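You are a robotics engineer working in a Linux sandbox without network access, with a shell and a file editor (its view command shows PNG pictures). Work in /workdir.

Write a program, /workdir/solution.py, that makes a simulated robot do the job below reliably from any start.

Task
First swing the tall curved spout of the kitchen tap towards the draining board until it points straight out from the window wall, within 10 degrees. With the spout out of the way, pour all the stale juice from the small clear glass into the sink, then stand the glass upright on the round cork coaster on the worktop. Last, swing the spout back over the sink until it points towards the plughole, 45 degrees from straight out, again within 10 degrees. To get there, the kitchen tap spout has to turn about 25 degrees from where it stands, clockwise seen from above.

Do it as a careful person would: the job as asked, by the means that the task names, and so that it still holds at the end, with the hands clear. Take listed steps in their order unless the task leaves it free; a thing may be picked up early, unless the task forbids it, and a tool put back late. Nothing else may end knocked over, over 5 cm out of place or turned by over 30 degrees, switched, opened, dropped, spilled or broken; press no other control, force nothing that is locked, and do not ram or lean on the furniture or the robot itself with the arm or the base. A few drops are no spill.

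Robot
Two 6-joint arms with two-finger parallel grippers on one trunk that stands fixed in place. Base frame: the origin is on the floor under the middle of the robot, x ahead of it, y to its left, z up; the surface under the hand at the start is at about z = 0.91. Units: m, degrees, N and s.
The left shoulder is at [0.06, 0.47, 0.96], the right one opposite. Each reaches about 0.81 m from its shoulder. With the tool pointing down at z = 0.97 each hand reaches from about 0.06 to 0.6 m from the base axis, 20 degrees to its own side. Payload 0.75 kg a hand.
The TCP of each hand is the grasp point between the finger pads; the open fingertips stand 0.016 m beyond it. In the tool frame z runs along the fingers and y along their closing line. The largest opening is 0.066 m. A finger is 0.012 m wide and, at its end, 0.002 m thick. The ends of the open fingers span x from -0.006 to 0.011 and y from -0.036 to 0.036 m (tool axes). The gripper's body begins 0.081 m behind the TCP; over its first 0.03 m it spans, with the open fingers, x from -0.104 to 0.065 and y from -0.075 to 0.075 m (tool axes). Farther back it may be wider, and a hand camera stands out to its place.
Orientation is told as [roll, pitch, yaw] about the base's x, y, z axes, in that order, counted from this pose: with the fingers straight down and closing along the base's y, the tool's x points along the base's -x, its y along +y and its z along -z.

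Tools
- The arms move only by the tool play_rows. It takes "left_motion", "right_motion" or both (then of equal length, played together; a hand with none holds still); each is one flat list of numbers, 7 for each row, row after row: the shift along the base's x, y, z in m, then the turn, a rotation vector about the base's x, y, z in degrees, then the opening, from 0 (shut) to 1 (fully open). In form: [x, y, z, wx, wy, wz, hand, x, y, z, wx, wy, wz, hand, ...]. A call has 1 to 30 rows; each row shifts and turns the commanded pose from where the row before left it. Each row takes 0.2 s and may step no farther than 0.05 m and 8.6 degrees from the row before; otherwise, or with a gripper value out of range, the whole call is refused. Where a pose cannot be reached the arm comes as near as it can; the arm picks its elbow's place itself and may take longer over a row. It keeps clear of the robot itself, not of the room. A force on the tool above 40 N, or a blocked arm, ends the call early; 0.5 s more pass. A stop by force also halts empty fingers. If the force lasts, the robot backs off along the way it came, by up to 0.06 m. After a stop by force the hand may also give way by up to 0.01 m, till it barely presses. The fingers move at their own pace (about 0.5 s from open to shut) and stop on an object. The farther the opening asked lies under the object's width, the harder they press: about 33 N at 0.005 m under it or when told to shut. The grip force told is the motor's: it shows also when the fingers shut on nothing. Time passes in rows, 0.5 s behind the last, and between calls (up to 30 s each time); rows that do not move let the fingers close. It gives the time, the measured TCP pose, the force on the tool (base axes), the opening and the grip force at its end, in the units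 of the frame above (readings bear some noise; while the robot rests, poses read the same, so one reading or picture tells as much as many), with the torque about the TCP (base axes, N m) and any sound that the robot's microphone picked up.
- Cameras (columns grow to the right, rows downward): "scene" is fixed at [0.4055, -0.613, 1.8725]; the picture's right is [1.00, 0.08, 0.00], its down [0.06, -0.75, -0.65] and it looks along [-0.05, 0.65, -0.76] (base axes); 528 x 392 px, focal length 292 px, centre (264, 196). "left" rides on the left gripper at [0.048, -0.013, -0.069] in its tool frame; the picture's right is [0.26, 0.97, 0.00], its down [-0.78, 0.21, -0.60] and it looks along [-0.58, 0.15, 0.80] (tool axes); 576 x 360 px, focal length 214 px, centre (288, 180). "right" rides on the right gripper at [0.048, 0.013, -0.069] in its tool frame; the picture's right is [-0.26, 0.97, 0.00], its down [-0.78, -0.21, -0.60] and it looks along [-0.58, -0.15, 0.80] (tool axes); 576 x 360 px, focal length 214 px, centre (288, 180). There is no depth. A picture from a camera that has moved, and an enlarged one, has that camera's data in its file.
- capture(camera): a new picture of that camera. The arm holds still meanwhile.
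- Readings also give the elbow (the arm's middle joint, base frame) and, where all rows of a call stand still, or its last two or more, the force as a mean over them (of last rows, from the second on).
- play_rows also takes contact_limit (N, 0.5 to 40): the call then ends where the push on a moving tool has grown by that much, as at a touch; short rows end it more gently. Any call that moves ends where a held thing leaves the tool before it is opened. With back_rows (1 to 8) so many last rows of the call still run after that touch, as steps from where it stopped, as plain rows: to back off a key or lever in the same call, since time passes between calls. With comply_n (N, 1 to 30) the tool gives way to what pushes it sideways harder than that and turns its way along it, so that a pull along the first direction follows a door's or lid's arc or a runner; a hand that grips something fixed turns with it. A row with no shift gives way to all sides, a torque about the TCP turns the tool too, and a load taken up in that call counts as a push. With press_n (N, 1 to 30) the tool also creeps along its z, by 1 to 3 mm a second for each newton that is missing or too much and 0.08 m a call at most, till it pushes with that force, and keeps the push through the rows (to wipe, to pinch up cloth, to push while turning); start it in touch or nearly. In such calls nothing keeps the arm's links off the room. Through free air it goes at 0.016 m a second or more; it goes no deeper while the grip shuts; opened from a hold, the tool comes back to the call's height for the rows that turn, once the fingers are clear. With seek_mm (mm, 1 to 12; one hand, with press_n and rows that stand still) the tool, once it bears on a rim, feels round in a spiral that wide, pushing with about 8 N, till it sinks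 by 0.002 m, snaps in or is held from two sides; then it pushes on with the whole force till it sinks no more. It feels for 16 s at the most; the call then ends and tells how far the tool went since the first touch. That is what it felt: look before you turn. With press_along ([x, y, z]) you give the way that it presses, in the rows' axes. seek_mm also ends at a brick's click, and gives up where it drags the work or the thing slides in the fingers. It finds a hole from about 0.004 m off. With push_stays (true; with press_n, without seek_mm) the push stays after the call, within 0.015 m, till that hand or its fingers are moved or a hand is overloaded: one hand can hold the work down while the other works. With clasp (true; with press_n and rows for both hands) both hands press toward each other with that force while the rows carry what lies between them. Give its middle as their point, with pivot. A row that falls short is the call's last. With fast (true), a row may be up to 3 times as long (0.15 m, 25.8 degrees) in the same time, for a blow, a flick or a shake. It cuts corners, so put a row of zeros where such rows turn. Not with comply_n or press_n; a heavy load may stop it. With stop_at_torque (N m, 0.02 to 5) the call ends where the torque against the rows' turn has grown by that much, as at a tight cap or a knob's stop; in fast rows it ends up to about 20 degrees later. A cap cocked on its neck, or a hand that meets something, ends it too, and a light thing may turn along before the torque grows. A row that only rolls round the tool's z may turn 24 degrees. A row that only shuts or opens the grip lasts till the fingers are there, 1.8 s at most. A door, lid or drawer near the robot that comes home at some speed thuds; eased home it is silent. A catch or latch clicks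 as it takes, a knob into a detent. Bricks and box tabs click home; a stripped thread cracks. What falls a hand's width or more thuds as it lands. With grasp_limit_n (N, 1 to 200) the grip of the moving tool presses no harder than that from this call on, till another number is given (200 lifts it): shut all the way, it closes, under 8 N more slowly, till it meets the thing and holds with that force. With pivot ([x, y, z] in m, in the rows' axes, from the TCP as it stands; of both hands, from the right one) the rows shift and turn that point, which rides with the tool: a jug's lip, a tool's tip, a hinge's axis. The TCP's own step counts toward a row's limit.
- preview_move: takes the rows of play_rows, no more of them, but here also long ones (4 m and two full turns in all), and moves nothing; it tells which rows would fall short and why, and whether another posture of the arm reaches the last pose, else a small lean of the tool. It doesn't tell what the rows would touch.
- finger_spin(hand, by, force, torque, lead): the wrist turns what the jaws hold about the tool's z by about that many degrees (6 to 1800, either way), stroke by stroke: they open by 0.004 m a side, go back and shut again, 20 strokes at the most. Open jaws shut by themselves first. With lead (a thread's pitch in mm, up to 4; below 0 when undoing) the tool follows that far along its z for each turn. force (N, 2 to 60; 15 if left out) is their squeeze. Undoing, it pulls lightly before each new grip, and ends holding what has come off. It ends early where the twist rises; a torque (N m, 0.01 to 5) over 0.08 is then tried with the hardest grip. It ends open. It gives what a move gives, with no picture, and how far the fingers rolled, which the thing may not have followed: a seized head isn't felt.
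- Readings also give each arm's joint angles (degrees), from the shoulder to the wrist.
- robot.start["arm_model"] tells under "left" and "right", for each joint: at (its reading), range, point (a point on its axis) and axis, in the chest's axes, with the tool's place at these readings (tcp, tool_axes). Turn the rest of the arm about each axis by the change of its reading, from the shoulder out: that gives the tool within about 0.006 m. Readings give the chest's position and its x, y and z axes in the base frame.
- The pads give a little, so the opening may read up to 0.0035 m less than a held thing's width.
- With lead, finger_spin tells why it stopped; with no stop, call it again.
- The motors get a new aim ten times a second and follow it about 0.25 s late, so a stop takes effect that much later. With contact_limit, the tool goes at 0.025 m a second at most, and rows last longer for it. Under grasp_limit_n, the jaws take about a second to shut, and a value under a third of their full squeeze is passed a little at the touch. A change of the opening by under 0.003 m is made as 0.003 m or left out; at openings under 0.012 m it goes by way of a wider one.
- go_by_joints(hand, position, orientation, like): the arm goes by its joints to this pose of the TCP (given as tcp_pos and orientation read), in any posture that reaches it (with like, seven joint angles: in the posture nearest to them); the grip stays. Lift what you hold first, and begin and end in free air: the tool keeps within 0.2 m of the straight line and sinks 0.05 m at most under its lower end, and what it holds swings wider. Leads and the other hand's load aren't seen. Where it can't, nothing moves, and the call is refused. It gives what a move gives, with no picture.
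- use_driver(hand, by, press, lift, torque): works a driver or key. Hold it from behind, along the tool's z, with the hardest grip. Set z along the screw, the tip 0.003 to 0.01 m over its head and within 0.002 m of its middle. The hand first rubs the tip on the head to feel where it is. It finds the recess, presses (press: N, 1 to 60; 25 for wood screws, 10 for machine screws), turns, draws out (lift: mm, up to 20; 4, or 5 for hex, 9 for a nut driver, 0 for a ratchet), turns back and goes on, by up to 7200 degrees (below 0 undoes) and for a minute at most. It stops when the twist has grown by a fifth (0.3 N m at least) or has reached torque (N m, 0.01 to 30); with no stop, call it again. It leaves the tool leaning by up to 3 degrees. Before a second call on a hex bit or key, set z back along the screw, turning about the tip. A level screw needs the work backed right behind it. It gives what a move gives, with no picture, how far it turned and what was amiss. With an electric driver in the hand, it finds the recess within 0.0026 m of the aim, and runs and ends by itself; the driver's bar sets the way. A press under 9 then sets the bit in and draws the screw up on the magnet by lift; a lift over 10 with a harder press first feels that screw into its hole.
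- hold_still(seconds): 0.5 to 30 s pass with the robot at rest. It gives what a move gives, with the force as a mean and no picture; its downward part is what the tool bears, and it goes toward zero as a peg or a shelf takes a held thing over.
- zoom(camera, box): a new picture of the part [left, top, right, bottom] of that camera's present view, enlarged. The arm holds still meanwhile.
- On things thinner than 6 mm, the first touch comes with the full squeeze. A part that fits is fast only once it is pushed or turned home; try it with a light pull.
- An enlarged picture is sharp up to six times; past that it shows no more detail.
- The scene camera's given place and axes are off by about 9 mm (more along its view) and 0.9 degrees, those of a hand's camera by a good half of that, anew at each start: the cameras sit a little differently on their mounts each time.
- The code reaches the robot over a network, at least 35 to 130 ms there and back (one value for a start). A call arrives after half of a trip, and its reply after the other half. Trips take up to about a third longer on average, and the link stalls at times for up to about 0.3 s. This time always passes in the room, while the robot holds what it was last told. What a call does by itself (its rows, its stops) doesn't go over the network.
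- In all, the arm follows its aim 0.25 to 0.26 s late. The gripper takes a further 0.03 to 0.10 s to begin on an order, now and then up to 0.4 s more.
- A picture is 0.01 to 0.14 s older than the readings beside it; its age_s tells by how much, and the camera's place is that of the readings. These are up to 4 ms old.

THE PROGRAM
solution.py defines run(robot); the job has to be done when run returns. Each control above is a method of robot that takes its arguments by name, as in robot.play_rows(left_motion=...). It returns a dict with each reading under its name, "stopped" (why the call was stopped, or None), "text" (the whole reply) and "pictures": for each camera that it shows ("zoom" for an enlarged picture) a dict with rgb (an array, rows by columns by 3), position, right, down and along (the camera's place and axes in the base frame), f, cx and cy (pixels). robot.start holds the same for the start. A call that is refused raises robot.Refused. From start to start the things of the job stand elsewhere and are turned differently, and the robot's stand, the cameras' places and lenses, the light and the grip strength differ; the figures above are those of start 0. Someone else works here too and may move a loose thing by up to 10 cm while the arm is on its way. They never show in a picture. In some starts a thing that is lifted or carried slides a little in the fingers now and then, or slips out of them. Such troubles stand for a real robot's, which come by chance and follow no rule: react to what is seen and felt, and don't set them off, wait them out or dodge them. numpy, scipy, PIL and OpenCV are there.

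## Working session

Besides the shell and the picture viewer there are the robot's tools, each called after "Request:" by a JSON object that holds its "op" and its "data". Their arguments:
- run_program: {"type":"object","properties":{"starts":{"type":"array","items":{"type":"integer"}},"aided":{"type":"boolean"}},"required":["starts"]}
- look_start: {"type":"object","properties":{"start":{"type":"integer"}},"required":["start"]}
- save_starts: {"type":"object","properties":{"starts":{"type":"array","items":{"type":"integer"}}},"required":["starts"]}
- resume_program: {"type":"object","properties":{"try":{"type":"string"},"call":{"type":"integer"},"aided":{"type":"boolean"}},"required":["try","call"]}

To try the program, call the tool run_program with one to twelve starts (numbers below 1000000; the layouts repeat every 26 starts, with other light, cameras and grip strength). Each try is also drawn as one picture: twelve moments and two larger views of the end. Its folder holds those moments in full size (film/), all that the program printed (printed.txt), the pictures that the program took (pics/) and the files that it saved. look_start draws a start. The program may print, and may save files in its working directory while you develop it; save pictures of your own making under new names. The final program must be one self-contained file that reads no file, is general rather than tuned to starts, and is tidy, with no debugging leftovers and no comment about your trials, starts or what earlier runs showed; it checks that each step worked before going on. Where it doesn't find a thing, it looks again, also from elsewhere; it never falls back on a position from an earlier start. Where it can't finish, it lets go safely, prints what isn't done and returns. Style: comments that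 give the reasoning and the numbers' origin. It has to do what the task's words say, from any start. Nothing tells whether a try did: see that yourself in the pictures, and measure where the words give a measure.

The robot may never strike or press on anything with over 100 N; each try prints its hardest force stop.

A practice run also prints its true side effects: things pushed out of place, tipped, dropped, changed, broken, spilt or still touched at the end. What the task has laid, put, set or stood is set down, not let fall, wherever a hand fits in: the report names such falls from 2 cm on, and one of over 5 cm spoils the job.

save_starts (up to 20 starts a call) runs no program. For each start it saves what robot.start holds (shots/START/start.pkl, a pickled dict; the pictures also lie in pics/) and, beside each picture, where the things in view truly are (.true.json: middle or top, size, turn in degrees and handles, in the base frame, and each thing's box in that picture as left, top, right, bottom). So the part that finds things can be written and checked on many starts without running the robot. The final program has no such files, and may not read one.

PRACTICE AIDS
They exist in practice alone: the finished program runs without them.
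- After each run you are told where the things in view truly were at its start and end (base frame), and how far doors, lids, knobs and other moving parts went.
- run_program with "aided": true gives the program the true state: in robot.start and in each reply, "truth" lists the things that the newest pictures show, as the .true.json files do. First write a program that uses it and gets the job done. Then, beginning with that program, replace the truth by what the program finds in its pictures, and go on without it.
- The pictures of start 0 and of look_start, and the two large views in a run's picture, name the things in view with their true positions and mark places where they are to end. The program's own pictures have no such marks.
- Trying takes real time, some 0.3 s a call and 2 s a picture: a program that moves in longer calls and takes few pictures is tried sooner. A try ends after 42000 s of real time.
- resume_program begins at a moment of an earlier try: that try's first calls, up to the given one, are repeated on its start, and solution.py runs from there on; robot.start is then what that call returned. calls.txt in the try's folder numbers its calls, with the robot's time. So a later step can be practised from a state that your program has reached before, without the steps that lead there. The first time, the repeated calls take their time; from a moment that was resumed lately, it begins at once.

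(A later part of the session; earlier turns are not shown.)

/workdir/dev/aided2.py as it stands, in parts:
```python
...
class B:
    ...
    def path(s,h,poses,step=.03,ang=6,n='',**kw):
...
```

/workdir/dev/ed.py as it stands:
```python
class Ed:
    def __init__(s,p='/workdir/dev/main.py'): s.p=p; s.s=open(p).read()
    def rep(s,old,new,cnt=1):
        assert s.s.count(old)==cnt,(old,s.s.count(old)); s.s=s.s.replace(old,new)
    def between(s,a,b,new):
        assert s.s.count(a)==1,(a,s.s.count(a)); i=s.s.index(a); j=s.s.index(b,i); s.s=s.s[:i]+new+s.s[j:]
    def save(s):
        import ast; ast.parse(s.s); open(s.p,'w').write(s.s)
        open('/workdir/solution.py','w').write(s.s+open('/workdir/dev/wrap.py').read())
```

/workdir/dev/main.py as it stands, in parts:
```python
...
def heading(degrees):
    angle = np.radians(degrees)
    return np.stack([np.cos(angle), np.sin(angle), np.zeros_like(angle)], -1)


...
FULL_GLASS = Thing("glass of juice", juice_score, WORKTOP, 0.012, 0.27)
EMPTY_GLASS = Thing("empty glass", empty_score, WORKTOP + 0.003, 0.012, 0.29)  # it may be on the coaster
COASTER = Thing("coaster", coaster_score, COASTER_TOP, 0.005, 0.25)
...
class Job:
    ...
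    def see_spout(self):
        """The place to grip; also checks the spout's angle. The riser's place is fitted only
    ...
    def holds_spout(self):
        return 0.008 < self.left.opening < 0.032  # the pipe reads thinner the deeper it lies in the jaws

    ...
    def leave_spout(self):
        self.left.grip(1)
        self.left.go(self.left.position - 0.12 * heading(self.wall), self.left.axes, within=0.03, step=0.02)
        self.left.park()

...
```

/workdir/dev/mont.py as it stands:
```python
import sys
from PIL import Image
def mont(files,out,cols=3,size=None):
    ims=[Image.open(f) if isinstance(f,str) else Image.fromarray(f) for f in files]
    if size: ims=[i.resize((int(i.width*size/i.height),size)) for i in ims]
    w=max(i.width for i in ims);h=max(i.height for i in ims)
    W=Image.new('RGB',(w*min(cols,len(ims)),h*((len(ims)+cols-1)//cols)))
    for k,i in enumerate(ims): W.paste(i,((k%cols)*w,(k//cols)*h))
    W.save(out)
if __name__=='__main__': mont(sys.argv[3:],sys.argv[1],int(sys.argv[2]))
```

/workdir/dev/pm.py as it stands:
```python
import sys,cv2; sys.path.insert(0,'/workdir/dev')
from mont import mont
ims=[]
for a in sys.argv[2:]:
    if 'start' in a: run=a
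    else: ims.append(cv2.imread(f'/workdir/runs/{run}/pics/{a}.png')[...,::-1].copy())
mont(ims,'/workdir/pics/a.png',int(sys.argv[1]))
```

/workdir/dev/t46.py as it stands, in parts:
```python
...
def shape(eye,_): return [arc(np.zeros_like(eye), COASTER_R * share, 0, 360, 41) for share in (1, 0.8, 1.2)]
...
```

View /workdir/pics/a.png

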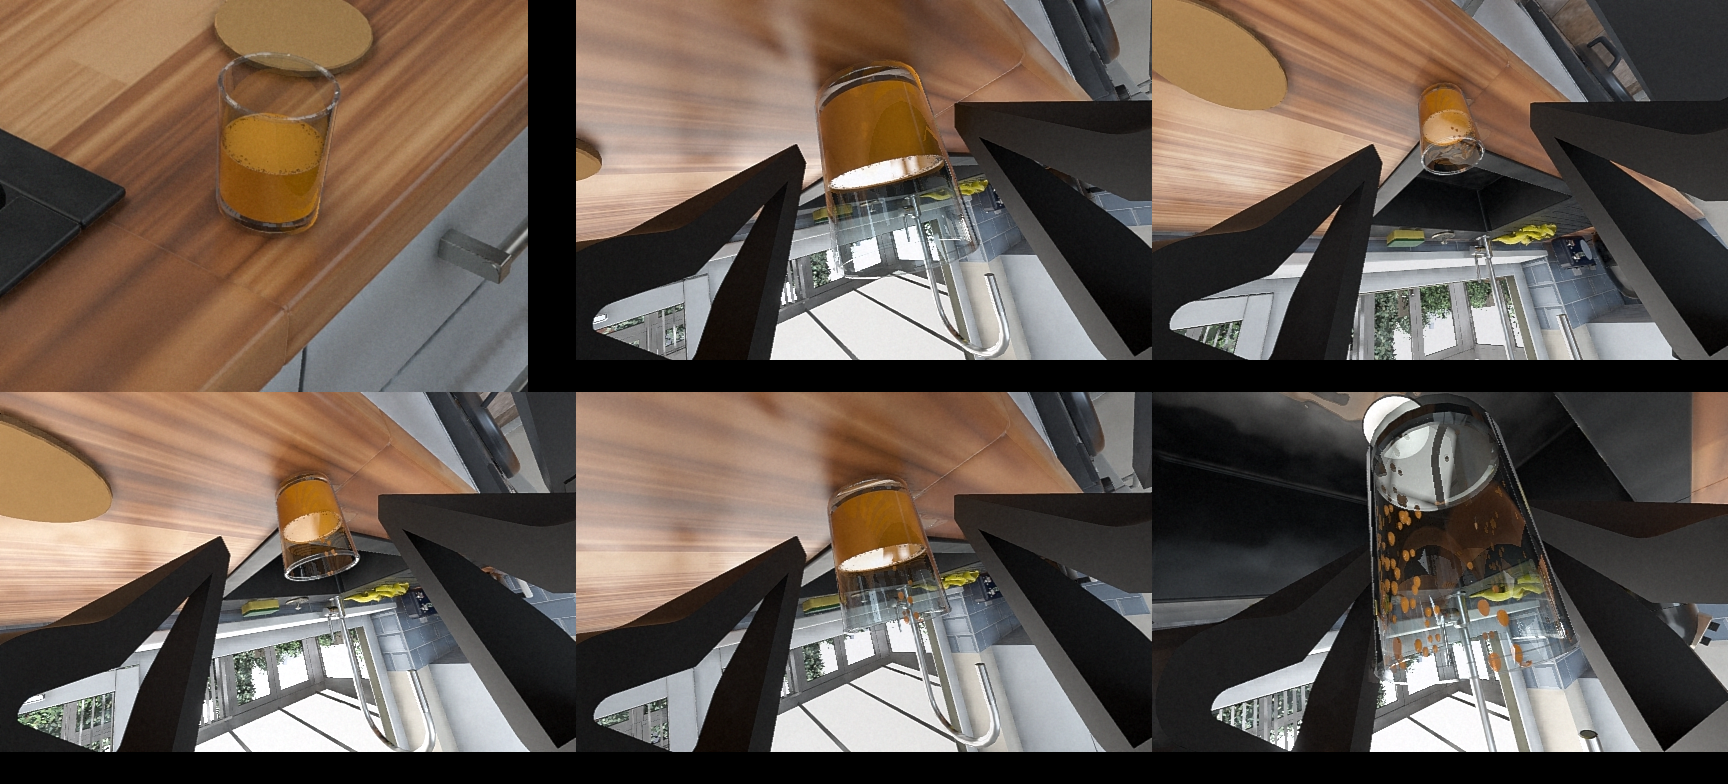

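```bash
cd /workdir && ls runs/016_start1043/film && python - <<'EOF'
import cv2,glob,sys
sys.path.insert(0,'dev')
from mont import mont
fs=sorted(glob.glob('runs/016_start1043/film/*'))
ims=[]
for k in (3,5,7,11):
    im=cv2.imread(fs[k])[...,::-1]; h,w=im.shape[:2]
    c=im[int(.55*h):int(.95*h),int(.25*w):int(.8*w)]
    ims.append(cv2.resize(c,(800,int(800*c.shape[0]/c.shape[1])),interpolation=cv2.INTER_CUBIC))
print(h,w)
mont(ims,'pics/a.png',2)
EOF
```

```text
00_0s.png
01_0s.png
02_17s.png
03_26s.png
04_37s.png
05_55s.png
06_66s.png
07_91s.png
08_102s.png
09_114s.png
10_138s.png
11_152s.png
400 640
```

View /workdir/pics/a.png

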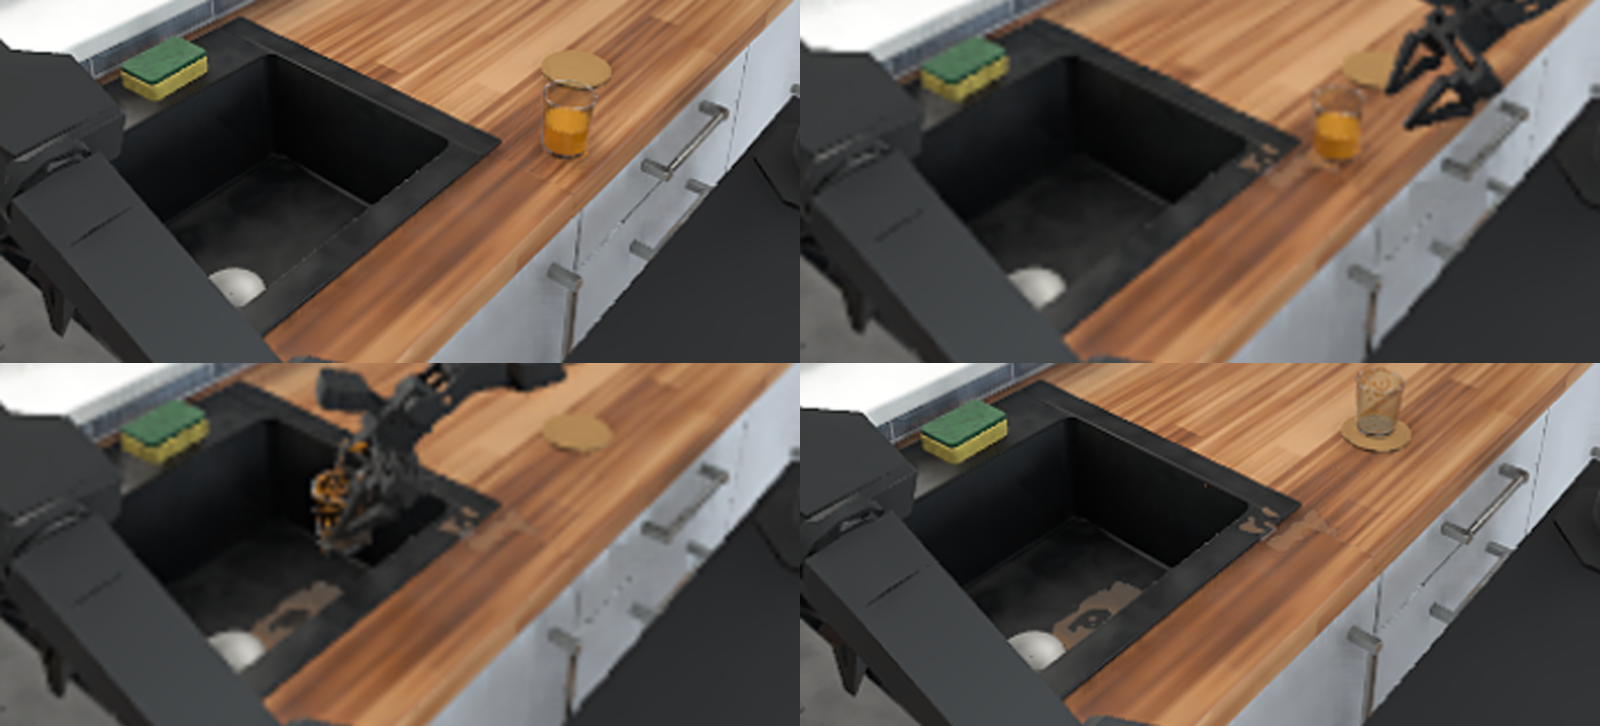

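```bash
cd /workdir && for r in 1040 1050; do echo $r $(ls runs/016_start$r/pics | grep png | sed 's/.png//' | tr '\n' ' '); done; for r in 009_start9 012_start24 014_start46; do echo == $r; grep -n -B3 -A2 -E "left the tool" runs/$r/log.txt | cut -c1-190; done
```

```text
1040 000_left 000_right 000_scene 001_scene 002_scene 003_zoom 004_zoom 007_left 009_left 011_left 029_zoom 030_scene 031_zoom 033_right 036_right 038_right 040_right 044_right 046_right 065_right 073_right 076_right 098_zoom 101_zoom 103_left 105_left 108_left 116_zoom 119_left 121_left 123_left 134_zoom
1050 000_left 000_right 000_scene 001_scene 002_scene 003_zoom 004_zoom 007_left 009_left 011_left 022_zoom 023_scene 024_zoom 026_right 029_right 032_right 038_right 041_right 059_right 069_right 090_zoom 094_right 096_right 098_right 100_right 104_right 111_right 135_zoom 137_zoom 140_left 142_left 144_left 154_zoom
== 009_start9
110-81 t110.8 take_glass/lift/grip r n3 d[0, 0, 0] at[386, -328, 956] F[-10, -3, 1] o50.9 g33 q[-18, 142, 2, 11]  
111-82 t112.2 take_glass/lift r n4 d[0, 0, 31] at[387, -328, 975] F[3, -1, -12] o50.9 g33 q[-20, 138, -2, 18]  
112-83 t113.2 take_glass/lift r n2 d[-2, 0, 12] at[386, -326, 988] F[3, 1, -13] o50.9 g33 q[-22, 138, -1, 19]  
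113:84 t115.4 stand_on_coaster/sight_coaster r n6 d[-101, 31, -1] at[289, -296, 1000] F[1, 1, -1] o0.0 g25 q[-39, 147, 2, 25] stopped in row 6 (right hand): the held thing left the tool; the
114-85 t117.0 grip r n3 d[0, 0, 0] at[289, -295, 1000] F[-3, 0, 1] o65.9 g0 q[-39, 147, 3, 25]  
115-86 t118.5 withdraw r n5 d[-40, -30, 20] at[252, -325, 1020] F[12, 6, 4] o65.9 g0 q[-52, 148, 0, 39]  
== 012_start24
55-38 t47.6 take_glass/lift/grip r n3 d[0, 0, 0] at[303, -200, 949] F[6, 5, 6] o53.0 g27 q[-15, 141, -1, 9]  
56-39 t49.4 take_glass/lift r n5 d[0, 0, 38] at[300, -202, 972] F[0, 1, -13] o53.0 g29 q[-18, 137, 0, 19]  
57-40 t50.4 take_glass/lift r n2 d[4, 2, 15] at[302, -200, 984] F[0, 2, -10] o53.0 g28 q[-20, 137, 0, 18]  
58:41 t52.6 pour/carry r n8 d[56, 69, 3] at[335, -163, 997] F[5, 3, 3] o0.0 g21 q[-12, 128, 0, 17] stopped in row 5 (right hand): the held thing left the tool; the commanded pose is now the 
59-42 t55.3 grip r n3 d[0, 0, 0] at[335, -163, 997] F[0, -3, -1] o66.0 g0 q[-12, 128, 0, 17]  
60-43 t57.1 withdraw r n6 d[-33, -37, 50] at[303, -198, 1044] F[7, 10, 1] o66.0 g0 q[-24, 129, 0, 29]  
== 014_start46
53-36 t46.4 take_glass/lift/carry r n3 d[0, 0, 32] at[314, -246, 975] F[3, 4, -14] o54.2 g33 q[-23, 141, 1, 19]  
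54-37 t47.2 take_glass/lift/carry r n1 d[1, -1, 12] at[315, -247, 987] F[5, 2, -11] o54.2 g33 q[-25, 140, -1, 20]  
55-38 t49.3 pour/carry r n5 d[31, 49, 0] at[346, -199, 997] F[-9, -9, -1] o55.1 g33 q[-15, 131, 1, 18]  
56:39 t51.5 pour/carry r n5 d[31, 50, 8] at[376, -151, 1005] F[0, 0, -2] o0.0 g24 q[-6, 119, -1, 20] stopped in row 5 (right hand): the held thing left the tool; the commanded pose is now th
57-     after slip [([0.355, -0.189, 0.948], 0)]
58-40 t53.5  r n6 d[0, 0, 70] at[378, -149, 1062] F[2, 2, -9] o0.0 g24 q[-8, 110, 0, 33]  
```

```bash
cd /workdir && python dev/pm.py 4 016_start1040 101_zoom 108_left 116_zoom 134_zoom 016_start1050 059_right 069_right 090_zoom 135_zoom; sed -n '78,112p' runs/016_start1040/calls.txt | awk '{printf "%s:%s:%s ",$1,$2,substr($4,1,1)}'
```

```text
78:113.3:p 79:115.5:p 80:115.6:z 81:116.6:p 82:116.7:z 83:120.2:p 84:120.3:c 85:122.0:p 86:122.1:c 87:123.6:p 88:123.7:c 89:125.9:p 90:128.7:p 91:130.8:p 92:132.4:p 93:134.5:p 94:137.7:p 95:137.8:z 96:141.2:p 97:141.3:c 98:143.0:p 99:143.1:c 100:144.6:p 101:144.7:c 102:147.1:p 103:147.9:p 104:149.6:p 105:154.2:p 106:155.2:p 107:156.6:p 108:158.6:p 109:161.8:p 110:161.9:z 
```

View /workdir/pics/a.png

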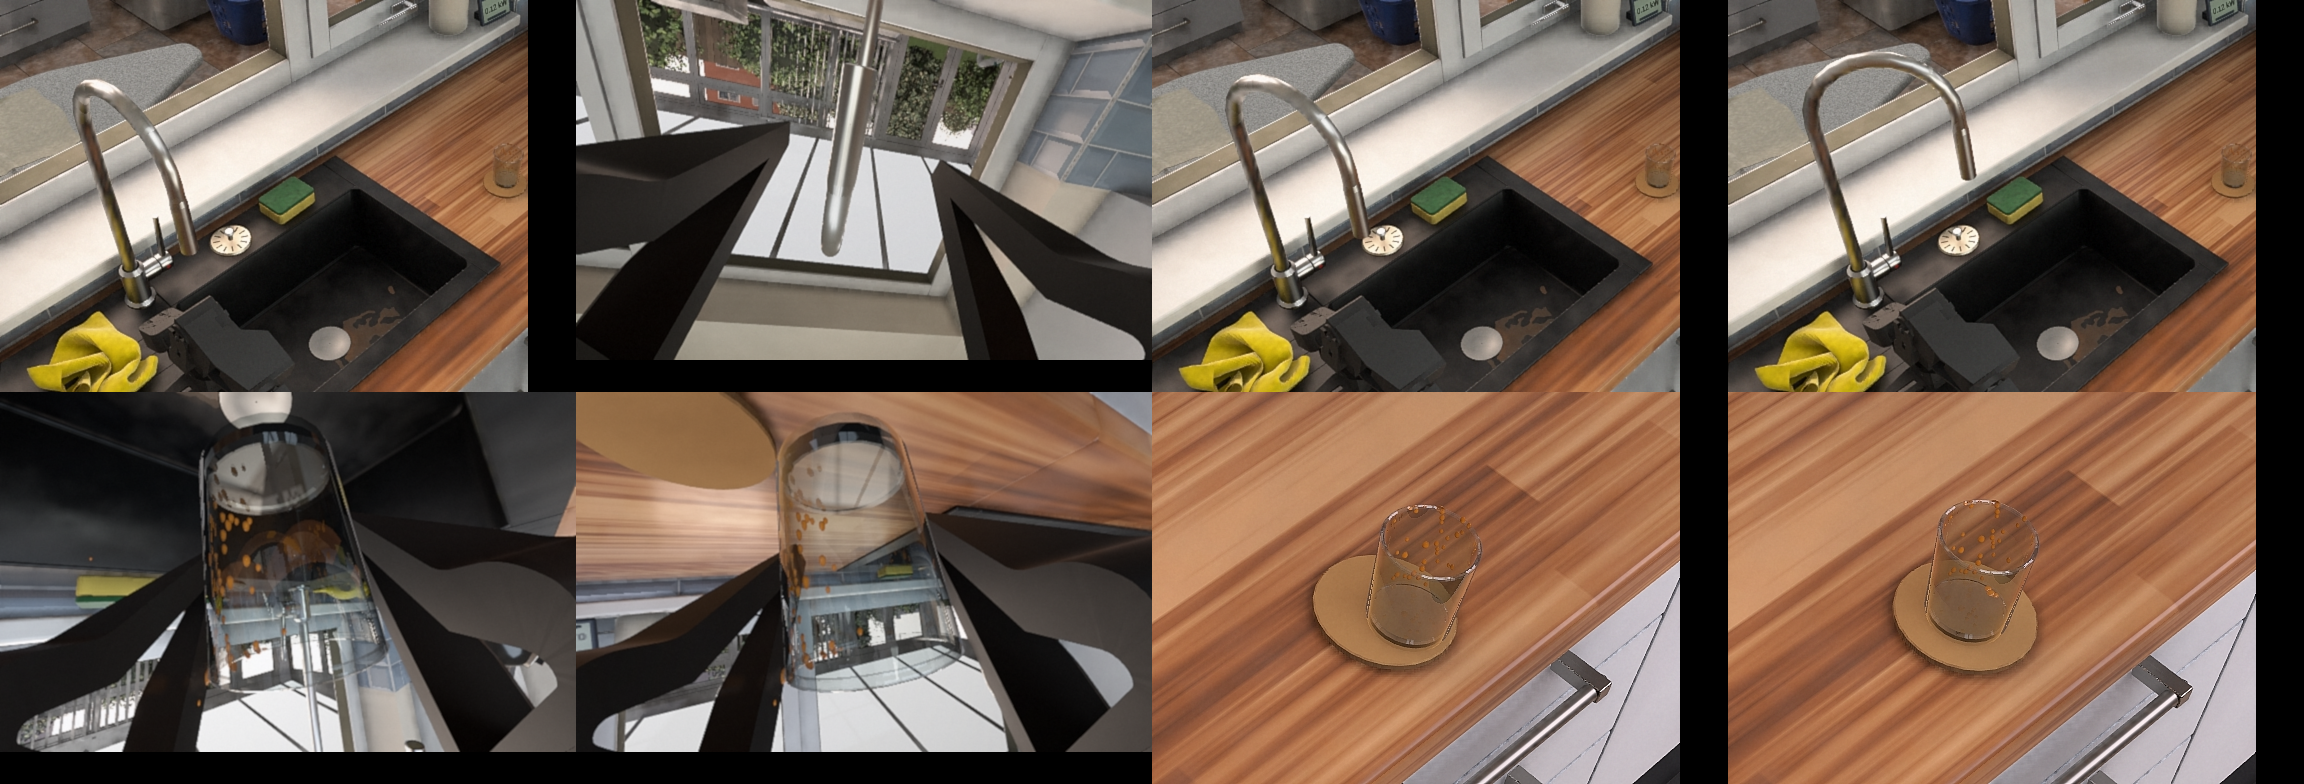

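```bash
cd /workdir && cat dev/main.py dev/wrap.py > solution.py && cp dev/main.py dev/main_016.py
```

```text
(no output)
```

Request:
{"op": "run_program", "data": {"starts": [1040,1050], "aided": true}}

```text
start 1040: the program ran to its end; ended at 138 s after 95 calls; force stops 0; side effects: none; picture: runs/017_start1040/film.png
truly, at the start (base frame, m): kitchen tap spout middle [0.696, 0.309, 1.279], turned to 25.0 degrees (shut 0.0, open 60.0); small glass middle [0.359, -0.223, 0.948], turned 163.0 degrees; kitchen sink top [0.56, 0.098, 0.748], turned -90.0 degrees; coaster middle [0.503, -0.347, 0.913], turned -178.0 degrees; cutlery top drawer middle [0.476, -0.458, 0.779], slid to 0.0 (shut 0.0, open 0.42); dish cloth middle [0.667, 0.489, 0.932], its own corners [[0.576, 0.519, 0.918], [0.657, 0.452, 0.918], [0.791, 0.464, 0.918], [0.705, 0.522, 0.957]], 28% lying open
truly, at the end (base frame, m): kitchen tap spout middle [0.711, 0.287, 1.279], turned to 43.5 degrees (shut 0.0, open 60.0); small glass middle [0.505, -0.35, 0.954], turned 137.0 degrees; kitchen sink top [0.56, 0.098, 0.748], turned -90.0 degrees; coaster middle [0.503, -0.347, 0.913], turned -178.0 degrees; cutlery top drawer middle [0.476, -0.458, 0.779], slid to 0.0 (shut 0.0, open 0.42); dish cloth middle [0.667, 0.489, 0.932], its own corners [[0.576, 0.519, 0.918], [0.657, 0.452, 0.918], [0.791, 0.464, 0.918], [0.705, 0.522, 0.957]], 28% lying open
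truly, parts that move: kitchen tap spout turns from 0 (shut) to 60 (open) degrees: 25 at the start, 4.2 to 43.5 on the way, 43.5 at the end; cutlery top drawer slides from 0 (shut) to 420 (open) mm: 0 at the start, 0 to 0 on the way, 0 at the end; kitchen tap lever turns from 0 (shut) to 40 (open) degrees: 0 at the start, 0 to 0 on the way, 0 at the end; cutlery second drawer slides from 0 (shut) to 420 (open) mm: 0 at the start, 0 to 0 on the way, 0 at the end
Done: the juice is poured out, the glass is on the coaster and the spout is back over the sink.

start 1050: the program ran to its end; ended at 166 s after 128 calls; force stops 0; side effects: none; picture: runs/017_start1050/film.png
truly, at the start (base frame, m): kitchen tap spout middle [0.696, 0.309, 1.279], turned to 25.0 degrees (shut 0.0, open 60.0); small glass middle [0.334, -0.057, 0.948], turned 69.0 degrees; kitchen sink top [0.56, 0.098, 0.748], turned -90.0 degrees; coaster middle [0.335, -0.398, 0.913], turned 65.0 degrees; cutlery top drawer middle [0.476, -0.458, 0.779], slid to 0.0 (shut 0.0, open 0.42); dish cloth middle [0.667, 0.489, 0.932], its own corners [[0.576, 0.519, 0.918], [0.657, 0.452, 0.918], [0.791, 0.464, 0.918], [0.705, 0.522, 0.957]], 28% lying open
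truly, at the end (base frame, m): kitchen tap spout middle [0.713, 0.286, 1.279], turned to 45.0 degrees (shut 0.0, open 60.0); small glass middle [0.332, -0.398, 0.954], turned 41.0 degrees; kitchen sink top [0.56, 0.098, 0.748], turned -90.0 degrees; coaster middle [0.335, -0.398, 0.913], turned 65.0 degrees; cutlery top drawer middle [0.476, -0.458, 0.779], slid to 0.0 (shut 0.0, open 0.42); dish cloth middle [0.667, 0.489, 0.932], its own corners [[0.576, 0.519, 0.918], [0.657, 0.452, 0.918], [0.791, 0.464, 0.918], [0.705, 0.522, 0.957]], 28% lying open
truly, parts that move: kitchen tap spout turns from 0 (shut) to 60 (open) degrees: 25 at the start, 4.1 to 45 on the way, 45 at the end; cutlery top drawer slides from 0 (shut) to 420 (open) mm: 0 at the start, 0 to 0 on the way, 0 at the end; kitchen tap lever turns from 0 (shut) to 40 (open) degrees: 0 at the start, 0 to 0 on the way, 0 at the end; cutlery second drawer slides from 0 (shut) to 420 (open) mm: 0 at the start, 0 to 0 on the way, 0 at the end
Done: the juice is poured out, the glass is on the coaster and the spout is back over the sink.
```

```bash
cd /workdir && cp dev/main.py solution.py; grep -E "sight_coaster|held_glass|glass_is_on|set_down/(carry|grip)" runs/017_start1050/log.txt | grep -v "park" | cut -c1-180 | sed -n '1,2p;7,26p'; echo; grep -E "spout" runs/017_start1040/log.txt | cut -c1-180 | grep -E "grip_spout|turn_spout|see_spout|sight"
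```

```text
     fit juice_is_left/held_glass [0.0069, -0.0001, 4.7] 0.55 (0.00) 0.4s
     fit juice_is_left/held_glass [0.0043, -0.0, 0.875] 0.59 (0.00) 0.1s
52 t75.7 stand_glass/sight_coaster/carry r n5 d[-28, -52, -5] at[332, -233, 990] F[10, 10, -1] o50.9 g28 q[-20, 134, 0, 24]  
53 t77.2 stand_glass/sight_coaster/carry r n5 d[-27, -51, -3] at[306, -284, 990] F[10, 8, -1] o50.9 g28 q[-32, 143, 0, 26]  
54 t78.9 stand_glass/sight_coaster/carry r n5 d[-28, -51, -3] at[278, -335, 991] F[10, 9, 2] o50.9 g28 q[-46, 152, 0, 29]  
55 capture right stand_glass/sight_coaster/look G[0.283, -0.328, 0.991] tilt5 z0.951 C[0.335, -0.398]
     fit sight_coaster/find/fits [0.3245, -0.4006, 0.9053, 4.0, 3.2, 0.04] 0.39 (0.00) 0.5s
     fit held_glass [0.0072, 0.0004, -3.1] 0.50 (0.00) 0.4s
     fit held_glass [0.0092, -0.0009, -2.6] 0.52 (0.00) 0.0s
56 t81.2 stand_glass/set_down/carry r n4 d[18, -34, -3] at[294, -369, 988] F[6, 3, 5] o50.9 g28 q[-46, 152, 0, 29]  
57 t82.5 stand_glass/set_down/carry r n4 d[20, -34, 0] at[311, -404, 985] F[-9, -2, -7] o50.9 g28 q[-44, 152, 0, 28]  
70 t95.3 stand_glass/set_down/grip r n3 d[0, 0, 0] at[312, -404, 955] F[4, 2, -2] o65.9 g0 q[-41, 156, -1, 20]  
74 zoom scene glass_is_on_coaster/enlarged G[0.318, -0.401, 0.954] tilt0 z0.916 C[0.335, -0.398]
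90 t115.9 stand_glass/sight_coaster/carry r n4 d[-30, 32, 7] at[296, -374, 992] F[9, 2, 0] o50.5 g29 q[-46, 151, 1, 31]  
91 t117.7 stand_glass/sight_coaster/carry r n5 d[-34, 34, -5] at[262, -337, 991] F[10, 6, 2] o50.5 g30 q[-50, 153, -1, 32]  
92 capture right stand_glass/sight_coaster/look G[0.262, -0.334, 0.993] tilt7 z0.951 C[0.335, -0.398]
     fit sight_coaster/find/fits [0.3289, -0.3994, 0.9021, 1.6, 4.2, 0.04] 0.41 (0.25) 0.4s
     fit held_glass [0.0009, 0.0035, -2.9] 0.53 (0.40) 0.3s
     fit held_glass [0.0009, 0.0035, -3.1] 0.53 (0.00) 0.0s
93 t120.0 stand_glass/set_down/carry r n4 d[36, -31, -4] at[293, -370, 984] F[-8, -3, -2] o50.5 g29 q[-46, 153, 0, 28]  
94 t121.6 stand_glass/set_down/carry r n5 d[42, -29, 3] at[332, -398, 985] F[-12, -2, -5] o50.5 g29 q[-38, 149, 0, 25]  
108 t135.6 stand_glass/set_down/grip r n3 d[0, 0, 0] at[331, -400, 952] F[0, 1, -3] o65.5 g0 q[-35, 154, 1, 16]  

4 zoom scene swing_spout/see_spout/enlarged S25.0
     fit see_spout/find_tap [0.7436, 0.3531, 1.2127, 24.4] 0.54 (0.48) 1.2s
     fit range_spout/sight_spout [0.5504, 0.2601, 1.2162, -2.2, 0.0, 0.0] 0.34 (0.00) 0.3s
     fit range_spout/sight_spout [0.5504, 0.2503, 1.21, -3.6, 0.0, 0.0] 0.29 (0.16) 0.3s
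9 t9.1 swing_spout/grip_spout l n3 d[79, 38, 7] at[497, 256, 1220] F[-11, 7, -6] o66.0 g0 q[-7, 97, -71, 43]  
10 capture left swing_spout/grip_spout/look S25.0
     fit grip_spout/sight_spout [0.569, 0.2574, 1.2141, -2.6, 0.0, 0.0] 0.49 (0.00) 0.2s
11 t11.5 swing_spout/grip_spout l n7 d[77, 1, 0] at[576, 257, 1217] F[-13, 7, -6] o66.0 g0 q[5, 83, -64, 36]  
12 t14.1 swing_spout/grip_spout/grip l n3 d[0, 0, 0] at[577, 257, 1217] F[-9, 4, 0] o22.8 g19 q[5, 83, -64, 36]  
13 t17.6 swing_spout/turn_spout l n12 d[-19, 74, 0] at[561, 327, 1218] F[10, -9, 7] o21.0 g19 q[-4, 94, -61, 28]  
14 t18.6 swing_spout/turn_spout l n2 d[0, 4, 0] at[561, 329, 1218] F[10, -10, 6] o21.0 g18 q[-4, 94, -60, 27]  
18 zoom scene swing_spout/see_spout/enlarged S4.6
     fit see_spout/find_tap [0.7436, 0.3531, 1.2127, 4.6] 0.50 (0.00) 0.3s
81 zoom scene swing_spout/see_spout/enlarged S4.6
     fit see_spout/find_tap [0.7436, 0.3531, 1.2127, 4.6] 0.49 (0.00) 0.3s
     fit range_spout/sight_spout [0.5322, 0.3389, 1.2191, -3.1, 0.0, 0.0] 0.44 (0.00) 0.3s
     fit range_spout/sight_spout [0.5322, 0.3191, 1.2101, -1.2, 0.0, 0.0] 0.45 (0.00) 0.3s
86 t119.5 swing_spout/grip_spout l n4 d[103, 37, 4] at[503, 328, 1219] F[-11, 4, -6] o66.0 g0 q[-14, 104, -65, 32]  
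87 capture left swing_spout/grip_spout/look S4.6
     fit grip_spout/sight_spout [0.5765, 0.3322, 1.2153, -1.7, 0.0, 0.0] 0.49 (0.15) 0.2s
88 t121.8 swing_spout/grip_spout l n7 d[79, 4, 1] at[582, 331, 1221] F[-14, 5, -6] o66.0 g0 q[-1, 90, -58, 27]  
89 t124.6 swing_spout/grip_spout/grip l n3 d[0, 0, 0] at[584, 332, 1222] F[-8, 2, 0] o16.2 g18 q[0, 89, -58, 27]  
90 t129.6 swing_spout/turn_spout l n22 d[61, -133, 0] at[647, 206, 1222] F[-16, 14, -2] o15.0 g17 q[25, 54, -56, 42]  
91 t130.6 swing_spout/turn_spout l n2 d[2, -2, 0] at[650, 203, 1222] F[-17, 16, -3] o14.7 g17 q[26, 52, -56, 42]  
95 zoom scene swing_spout/see_spout/enlarged S43.5
     fit see_spout/find_tap [0.7436, 0.3531, 1.2127, 41.4] 0.58 (0.00) 0.3s
```

```bash
cd /workdir && python - <<'EOF'
import sys; sys.path.insert(0,'dev')
from ed import Ed
e=Ed()
e.rep('''    def see_spout(self):
        """The place to grip; also checks the spout's angle. The riser's place is fitted only
        once: seen along the spout's plane, the pipes overlap and it is no longer plain."""
''','''    def see_spout(self, lost=False):
        """The place to grip; also checks the spout's angle, of which the hand knows nothing if it has lost it. The
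        riser's place is fitted only once: seen along the spout's plane, the pipes overlap and it is no longer plain."""
''')
e.rep('''                self.riser, toward = tap
''','''                if lost:  # two pictures share most of their error, so the change between them is good
                    self.spout += tap[1] - self.toward
                self.riser, self.toward = tap
''')
e.rep('surprise = toward - self.wall - self.spout','surprise = self.toward - self.wall - self.spout')
e.rep('TAP_REACH * heading(toward))[:2]','TAP_REACH * heading(self.toward))[:2]')
e.rep('self.basin = self.wall = self.riser = self.coaster = self.taken_at = None','self.basin = self.wall = self.riser = self.toward = self.coaster = self.taken_at = None')
e.rep('''            self.leave_spout()
            grip = self.see_spout()
''','''            lost = not self.holds_spout()
            self.leave_spout()
            grip = self.see_spout(lost)
''')
e.rep('''                print("The glass slipped; looking for it.")
''','''                print("The glass slipped; juice may be spilt." if self.glass is FULL_GLASS else "The empty glass slipped.")
''')
e.save()
EOF
cat > dev/fake_move.py <<'EOF'

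# ---- dev test: the first estimates of the glass and of the coaster are made stale by up to 0.1 m
_locate = Job.locate
_seen = set()
def _stale(self, thing):
    p = _locate(self, thing)
    if thing.name in _seen or thing is EMPTY_GLASS: return p
    _seen.add(thing.name)
    rng = np.random.default_rng(int(p[0] * 1e6))
    for _ in range(200):
        q = p + 0.1 * heading(rng.uniform(0, 360))
        if 0.28 < q[0] < 0.52 and -0.46 < q[1] < (-0.2 if thing is COASTER or q[0] > 0.34 else 0.0): break
    else: q = p
    print('stale', thing.name, np.round(q - p, 2)[:2])
    return q
Job.locate = _stale
EOF
cat dev/main.py dev/wrap.py dev/fake_move.py > solution.py; python -c "import solution"
```

```text
(no output)
```

Request:
{"op": "run_program", "data": {"starts": [53,54,55,58,60,63,65,69], "aided": true}}

```text
start 53: the program ran to its end; ended at 20 s after 18 calls; force stops 2, the hardest at 40 N; side effects: none; picture: runs/018_start53/film.png
truly, at the start (base frame, m): kitchen tap spout middle [0.696, 0.309, 1.279], turned to 25.0 degrees (shut 0.0, open 60.0); small glass middle [0.32, -0.176, 0.948], turned 51.0 degrees; kitchen sink top [0.56, 0.098, 0.748], turned -90.0 degrees; coaster middle [0.368, -0.433, 0.913], turned -86.0 degrees; cutlery top drawer middle [0.476, -0.458, 0.779], slid to 0.0 (shut 0.0, open 0.42); dish cloth middle [0.667, 0.489, 0.932], its own corners [[0.576, 0.519, 0.918], [0.657, 0.452, 0.918], [0.791, 0.464, 0.918], [0.705, 0.522, 0.957]], 28% lying open
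truly, at the end (base frame, m): kitchen tap spout middle [0.701, 0.3, 1.279], turned to 32.3 degrees (shut 0.0, open 60.0); small glass middle [0.32, -0.176, 0.948], turned 51.0 degrees; kitchen sink top [0.56, 0.098, 0.748], turned -90.0 degrees; coaster middle [0.368, -0.433, 0.913], turned -86.0 degrees; cutlery top drawer middle [0.476, -0.458, 0.779], slid to 0.0 (shut 0.0, open 0.42); dish cloth middle [0.667, 0.489, 0.932], its own corners [[0.576, 0.519, 0.918], [0.657, 0.452, 0.918], [0.791, 0.464, 0.918], [0.705, 0.522, 0.957]], 28% lying open
truly, parts that move: kitchen tap spout turns from 0 (shut) to 60 (open) degrees: 25 at the start, 25 to 34.7 on the way, 32.3 at the end; cutlery top drawer slides from 0 (shut) to 420 (open) mm: 0 at the start, 0 to 0 on the way, 0 at the end; kitchen tap lever turns from 0 (shut) to 40 (open) degrees: 0 at the start, 0 to 0 on the way, 0 at the end
stale coaster [0.06 0.08]
Stopped: the left arm is held up (stopped in row 7 (left hand): the force on the tool passed its limit at 40 N (the readings are from after the stop); the commanded pose is now the measured one). Not done: swing the spout aside; pour the juice into the sink; stand the glass on the coaster; swing the spout back.

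start 54: the program ran to its end; ended at 135 s after 103 calls; force stops 2, the hardest at 47 N; side effects: none; picture: runs/018_start54/film.png
truly, at the start (base frame, m): kitchen tap spout middle [0.696, 0.309, 1.279], turned to 25.0 degrees (shut 0.0, open 60.0); small glass middle [0.314, -0.067, 0.948], turned -162.0 degrees; kitchen sink top [0.56, 0.098, 0.748], turned -90.0 degrees; coaster middle [0.365, -0.334, 0.913], turned 59.0 degrees; cutlery top drawer middle [0.476, -0.458, 0.779], slid to 0.0 (shut 0.0, open 0.42); dish cloth middle [0.667, 0.489, 0.932], its own corners [[0.576, 0.519, 0.918], [0.657, 0.452, 0.918], [0.791, 0.464, 0.918], [0.705, 0.522, 0.957]], 28% lying open
truly, at the end (base frame, m): kitchen tap spout middle [0.69, 0.327, 1.279], turned to 12.4 degrees (shut 0.0, open 60.0); small glass middle [0.366, -0.333, 0.954], turned 165.0 degrees; kitchen sink top [0.56, 0.098, 0.748], turned -90.0 degrees; coaster middle [0.365, -0.334, 0.913], turned 59.0 degrees; cutlery top drawer middle [0.476, -0.458, 0.779], slid to 0.0 (shut 0.0, open 0.42); dish cloth middle [0.667, 0.489, 0.932], its own corners [[0.576, 0.519, 0.918], [0.657, 0.452, 0.918], [0.791, 0.464, 0.918], [0.705, 0.522, 0.957]], 28% lying open
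truly, parts that move: kitchen tap spout turns from 0 (shut) to 60 (open) degrees: 25 at the start, 3.4 to 25 on the way, 12.4 at the end; cutlery top drawer slides from 0 (shut) to 420 (open) mm: 0 at the start, 0 to 0 on the way, 0 at the end; kitchen tap lever turns from 0 (shut) to 40 (open) degrees: 0 at the start, 0 to 0 on the way, 0 at the end
stale coaster [-0.03 -0.1 ]
stale glass of juice [-0.01 -0.1 ]
Stopped: the left arm is held up (stopped in row 3 (left hand): the force on the tool passed its limit at 47 N (the readings are from after the stop); the commanded pose is now the measured one). Not done: swing the spout back.

start 55: the program ran to its end; ended at 138 s after 94 calls; force stops 0; side effects: none; picture: runs/018_start55/film.png
truly, at the start (base frame, m): kitchen tap spout middle [0.696, 0.309, 1.279], turned to 25.0 degrees (shut 0.0, open 60.0); small glass middle [0.306, -0.205, 0.948], turned 79.0 degrees; kitchen sink top [0.56, 0.098, 0.748], turned -90.0 degrees; coaster middle [0.38, -0.355, 0.913], turned -79.0 degrees; cutlery top drawer middle [0.476, -0.458, 0.779], slid to 0.0 (shut 0.0, open 0.42); dish cloth middle [0.667, 0.489, 0.932], its own corners [[0.576, 0.519, 0.918], [0.657, 0.452, 0.918], [0.791, 0.464, 0.918], [0.705, 0.522, 0.957]], 28% lying open
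truly, at the end (base frame, m): kitchen tap spout middle [0.711, 0.287, 1.279], turned to 43.9 degrees (shut 0.0, open 60.0); small glass middle [0.379, -0.357, 0.954], turned 50.0 degrees; kitchen sink top [0.56, 0.098, 0.748], turned -90.0 degrees; coaster middle [0.38, -0.355, 0.913], turned -79.0 degrees; cutlery top drawer middle [0.476, -0.458, 0.779], slid to 0.0 (shut 0.0, open 0.42); dish cloth middle [0.667, 0.489, 0.932], its own corners [[0.576, 0.519, 0.918], [0.657, 0.452, 0.918], [0.791, 0.464, 0.918], [0.705, 0.522, 0.957]], 28% lying open
truly, parts that move: kitchen tap spout turns from 0 (shut) to 60 (open) degrees: 25 at the start, 2.5 to 43.9 on the way, 43.9 at the end; cutlery top drawer slides from 0 (shut) to 420 (open) mm: 0 at the start, 0 to 0 on the way, 0 at the end; kitchen tap lever turns from 0 (shut) to 40 (open) degrees: 0 at the start, 0 to 0 on the way, 0 at the end
stale coaster [-0.08 -0.07]
stale glass of juice [-0.01 -0.1 ]
Done: the juice is poured out, the glass is on the coaster and the spout is back over the sink.

start 58: the program ran to its end; ended at 150 s after 103 calls; force stops 0; side effects: none; picture: runs/018_start58/film.png
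truly, at the start (base frame, m): kitchen tap spout middle [0.696, 0.309, 1.279], turned to 25.0 degrees (shut 0.0, open 60.0); small glass middle [0.291, -0.2, 0.948], turned -53.0 degrees; kitchen sink top [0.56, 0.098, 0.748], turned -90.0 degrees; coaster middle [0.426, -0.35, 0.913], turned -124.0 degrees; cutlery top drawer middle [0.476, -0.458, 0.779], slid to 0.0 (shut 0.0, open 0.42); dish cloth middle [0.667, 0.489, 0.932], its own corners [[0.576, 0.519, 0.918], [0.657, 0.452, 0.918], [0.791, 0.464, 0.918], [0.705, 0.522, 0.957]], 28% lying open
truly, at the end (base frame, m): kitchen tap spout middle [0.711, 0.287, 1.279], turned to 43.8 degrees (shut 0.0, open 60.0); small glass middle [0.426, -0.351, 0.954], turned -86.0 degrees; kitchen sink top [0.56, 0.098, 0.748], turned -90.0 degrees; coaster middle [0.426, -0.35, 0.913], turned -124.0 degrees; cutlery top drawer middle [0.476, -0.458, 0.779], slid to 0.0 (shut 0.0, open 0.42)
truly, parts that move: kitchen tap spout turns from 0 (shut) to 60 (open) degrees: 25 at the start, 3.5 to 43.8 on the way, 43.8 at the end; cutlery top drawer slides from 0 (shut) to 420 (open) mm: 0 at the start, 0 to 0 on the way, 0 at the end; kitchen tap lever turns from 0 (shut) to 40 (open) degrees: 0 at the start, 0 to 0 on the way, 0 at the end
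stale coaster [-0.06 -0.08]
stale glass of juice [0.  0.1]
Done: the juice is poured out, the glass is on the coaster and the spout is back over the sink.

start 60: the program ran to its end; ended at 145 s after 102 calls; force stops 0; side effects: none; picture: runs/018_start60/film.png
truly, at the start (base frame, m): kitchen tap spout middle [0.696, 0.309, 1.279], turned to 25.0 degrees (shut 0.0, open 60.0); small glass middle [0.317, -0.033, 0.948], turned -61.0 degrees; kitchen sink top [0.56, 0.098, 0.748], turned -90.0 degrees; coaster middle [0.337, -0.438, 0.913], turned -80.0 degrees; cutlery top drawer middle [0.476, -0.458, 0.779], slid to 0.0 (shut 0.0, open 0.42); dish cloth middle [0.667, 0.489, 0.932], its own corners [[0.576, 0.519, 0.918], [0.657, 0.452, 0.918], [0.791, 0.464, 0.918], [0.705, 0.522, 0.957]], 28% lying open
truly, at the end (base frame, m): kitchen tap spout middle [0.711, 0.287, 1.279], turned to 43.8 degrees (shut 0.0, open 60.0); small glass middle [0.337, -0.44, 0.954], turned -107.0 degrees; kitchen sink top [0.56, 0.098, 0.748], turned -90.0 degrees; coaster middle [0.338, -0.438, 0.913], turned -81.0 degrees; cutlery top drawer middle [0.476, -0.458, 0.779], slid to 0.0 (shut 0.0, open 0.42); dish cloth middle [0.667, 0.489, 0.932], its own corners [[0.576, 0.519, 0.918], [0.657, 0.452, 0.918], [0.791, 0.464, 0.918], [0.705, 0.522, 0.957]], 28% lying open
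truly, parts that move: kitchen tap spout turns from 0 (shut) to 60 (open) degrees: 25 at the start, 3.1 to 43.8 on the way, 43.8 at the end; cutlery top drawer slides from 0 (shut) to 420 (open) mm: 0 at the start, 0 to 0 on the way, 0 at the end; kitchen tap lever turns from 0 (shut) to 40 (open) degrees: 0 at the start, 0 to 0 on the way, 0 at the end; cutlery second drawer slides from 0 (shut) to 420 (open) mm: 0 at the start, 0 to 0 on the way, 0 at the end
stale coaster [-0.03  0.09]
stale glass of juice [ 0.  -0.1]
Done: the juice is poured out, the glass is on the coaster and the spout is back over the sink.

start 63: the program ran to its end; ended at 151 s after 104 calls; force stops 0; side effects: none; picture: runs/018_start63/film.png
truly, at the start (base frame, m): kitchen tap spout middle [0.696, 0.309, 1.279], turned to 25.0 degrees (shut 0.0, open 60.0); small glass middle [0.41, -0.202, 0.948], turned 100.0 degrees; kitchen sink top [0.56, 0.098, 0.748], turned -90.0 degrees; coaster middle [0.421, -0.397, 0.913], turned -80.0 degrees; cutlery top drawer middle [0.476, -0.458, 0.779], slid to 0.0 (shut 0.0, open 0.42); dish cloth middle [0.667, 0.489, 0.932], its own corners [[0.576, 0.519, 0.918], [0.657, 0.452, 0.918], [0.791, 0.464, 0.918], [0.705, 0.522, 0.957]], 28% lying open
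truly, at the end (base frame, m): kitchen tap spout middle [0.709, 0.289, 1.279], turned to 41.8 degrees (shut 0.0, open 60.0); small glass middle [0.415, -0.399, 0.954], turned 74.0 degrees; kitchen sink top [0.56, 0.098, 0.748], turned -90.0 degrees; coaster middle [0.421, -0.397, 0.913], turned -80.0 degrees; cutlery top drawer middle [0.476, -0.458, 0.779], slid to 0.0 (shut 0.0, open 0.42); dish cloth middle [0.667, 0.489, 0.932], its own corners [[0.576, 0.519, 0.918], [0.657, 0.452, 0.918], [0.791, 0.464, 0.918], [0.705, 0.522, 0.957]], 28% lying open
truly, parts that move: kitchen tap spout turns from 0 (shut) to 60 (open) degrees: 25 at the start, 0.9 to 41.8 on the way, 41.8 at the end; cutlery top drawer slides from 0 (shut) to 420 (open) mm: 0 at the start, 0 to 0 on the way, 0 at the end; kitchen tap lever turns from 0 (shut) to 40 (open) degrees: 0 at the start, 0 to 0 on the way, 0 at the end; cutlery second drawer slides from 0 (shut) to 420 (open) mm: 0 at the start, 0 to 0 on the way, 0 at the end
stale coaster [ 0.07 -0.07]
stale glass of juice [-0.07  0.07]
Done: the juice is poured out, the glass is on the coaster and the spout is back over the sink.

start 65: the program ran to its end; ended at 155 s after 106 calls; force stops 0; side effects: none; picture: runs/018_start65/film.png
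truly, at the start (base frame, m): kitchen tap spout middle [0.696, 0.309, 1.279], turned to 25.0 degrees (shut 0.0, open 60.0); small glass middle [0.308, -0.228, 0.948], turned 74.0 degrees; kitchen sink top [0.56, 0.098, 0.748], turned -90.0 degrees; coaster middle [0.451, -0.217, 0.913], turned 134.0 degrees; cutlery top drawer middle [0.476, -0.458, 0.779], slid to 0.0 (shut 0.0, open 0.42); dish cloth middle [0.667, 0.489, 0.932], its own corners [[0.576, 0.519, 0.918], [0.657, 0.452, 0.918], [0.791, 0.464, 0.918], [0.705, 0.522, 0.957]], 28% lying open
truly, at the end (base frame, m): kitchen tap spout middle [0.711, 0.287, 1.279], turned to 44.0 degrees (shut 0.0, open 60.0); small glass middle [0.456, -0.217, 0.954], turned 57.0 degrees; kitchen sink top [0.56, 0.098, 0.748], turned -90.0 degrees; coaster middle [0.451, -0.217, 0.913], turned 134.0 degrees; cutlery top drawer middle [0.476, -0.458, 0.779], slid to 0.0 (shut 0.0, open 0.42); dish cloth middle [0.667, 0.489, 0.932], its own corners [[0.576, 0.519, 0.918], [0.657, 0.452, 0.918], [0.791, 0.464, 0.918], [0.705, 0.522, 0.957]], 28% lying open
truly, parts that move: kitchen tap spout turns from 0 (shut) to 60 (open) degrees: 25 at the start, 4.2 to 44 on the way, 44 at the end; cutlery top drawer slides from 0 (shut) to 420 (open) mm: 0 at the start, 0 to 0 on the way, 0 at the end; kitchen tap lever turns from 0 (shut) to 40 (open) degrees: 0 at the start, 0 to 0 on the way, 0 at the end
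stale coaster [-0.04 -0.09]
stale glass of juice [ 0.  -0.1]
Done: the juice is poured out, the glass is on the coaster and the spout is back over the sink.

start 69: the program ran to its end; ended at 136 s after 101 calls; force stops 0; side effects: none; picture: runs/018_start69/film.png
truly, at the start (base frame, m): kitchen tap spout middle [0.696, 0.309, 1.279], turned to 25.0 degrees (shut 0.0, open 60.0); small glass middle [0.29, -0.104, 0.948], turned -84.0 degrees; kitchen sink top [0.56, 0.098, 0.748], turned -90.0 degrees; coaster middle [0.432, -0.285, 0.913], turned 148.0 degrees; cutlery top drawer middle [0.476, -0.458, 0.779], slid to 0.0 (shut 0.0, open 0.42); dish cloth middle [0.667, 0.489, 0.932], its own corners [[0.576, 0.519, 0.918], [0.657, 0.452, 0.918], [0.791, 0.464, 0.918], [0.705, 0.522, 0.957]], 28% lying open
truly, at the end (base frame, m): kitchen tap spout middle [0.712, 0.286, 1.279], turned to 44.5 degrees (shut 0.0, open 60.0); small glass middle [0.433, -0.283, 0.954], turned -115.0 degrees; kitchen sink top [0.56, 0.098, 0.748], turned -90.0 degrees; coaster middle [0.432, -0.285, 0.913], turned 148.0 degrees; cutlery top drawer middle [0.476, -0.458, 0.779], slid to 0.0 (shut 0.0, open 0.42); dish cloth middle [0.667, 0.489, 0.932], its own corners [[0.576, 0.519, 0.918], [0.657, 0.452, 0.918], [0.791, 0.464, 0.918], [0.705, 0.522, 0.957]], 28% lying open
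truly, parts that move: kitchen tap spout turns from 0 (shut) to 60 (open) degrees: 25 at the start, 3.6 to 44.5 on the way, 44.5 at the end; cutlery top drawer slides from 0 (shut) to 420 (open) mm: 0 at the start, 0 to 0 on the way, 0 at the end; kitchen tap lever turns from 0 (shut) to 40 (open) degrees: 0 at the start, 0 to 0 on the way, 0 at the end
stale coaster [-0.07  0.07]
stale glass of juice [ 0.03 -0.1 ]
Done: the juice is poured out, the glass is on the coaster and the spout is back over the sink.
```

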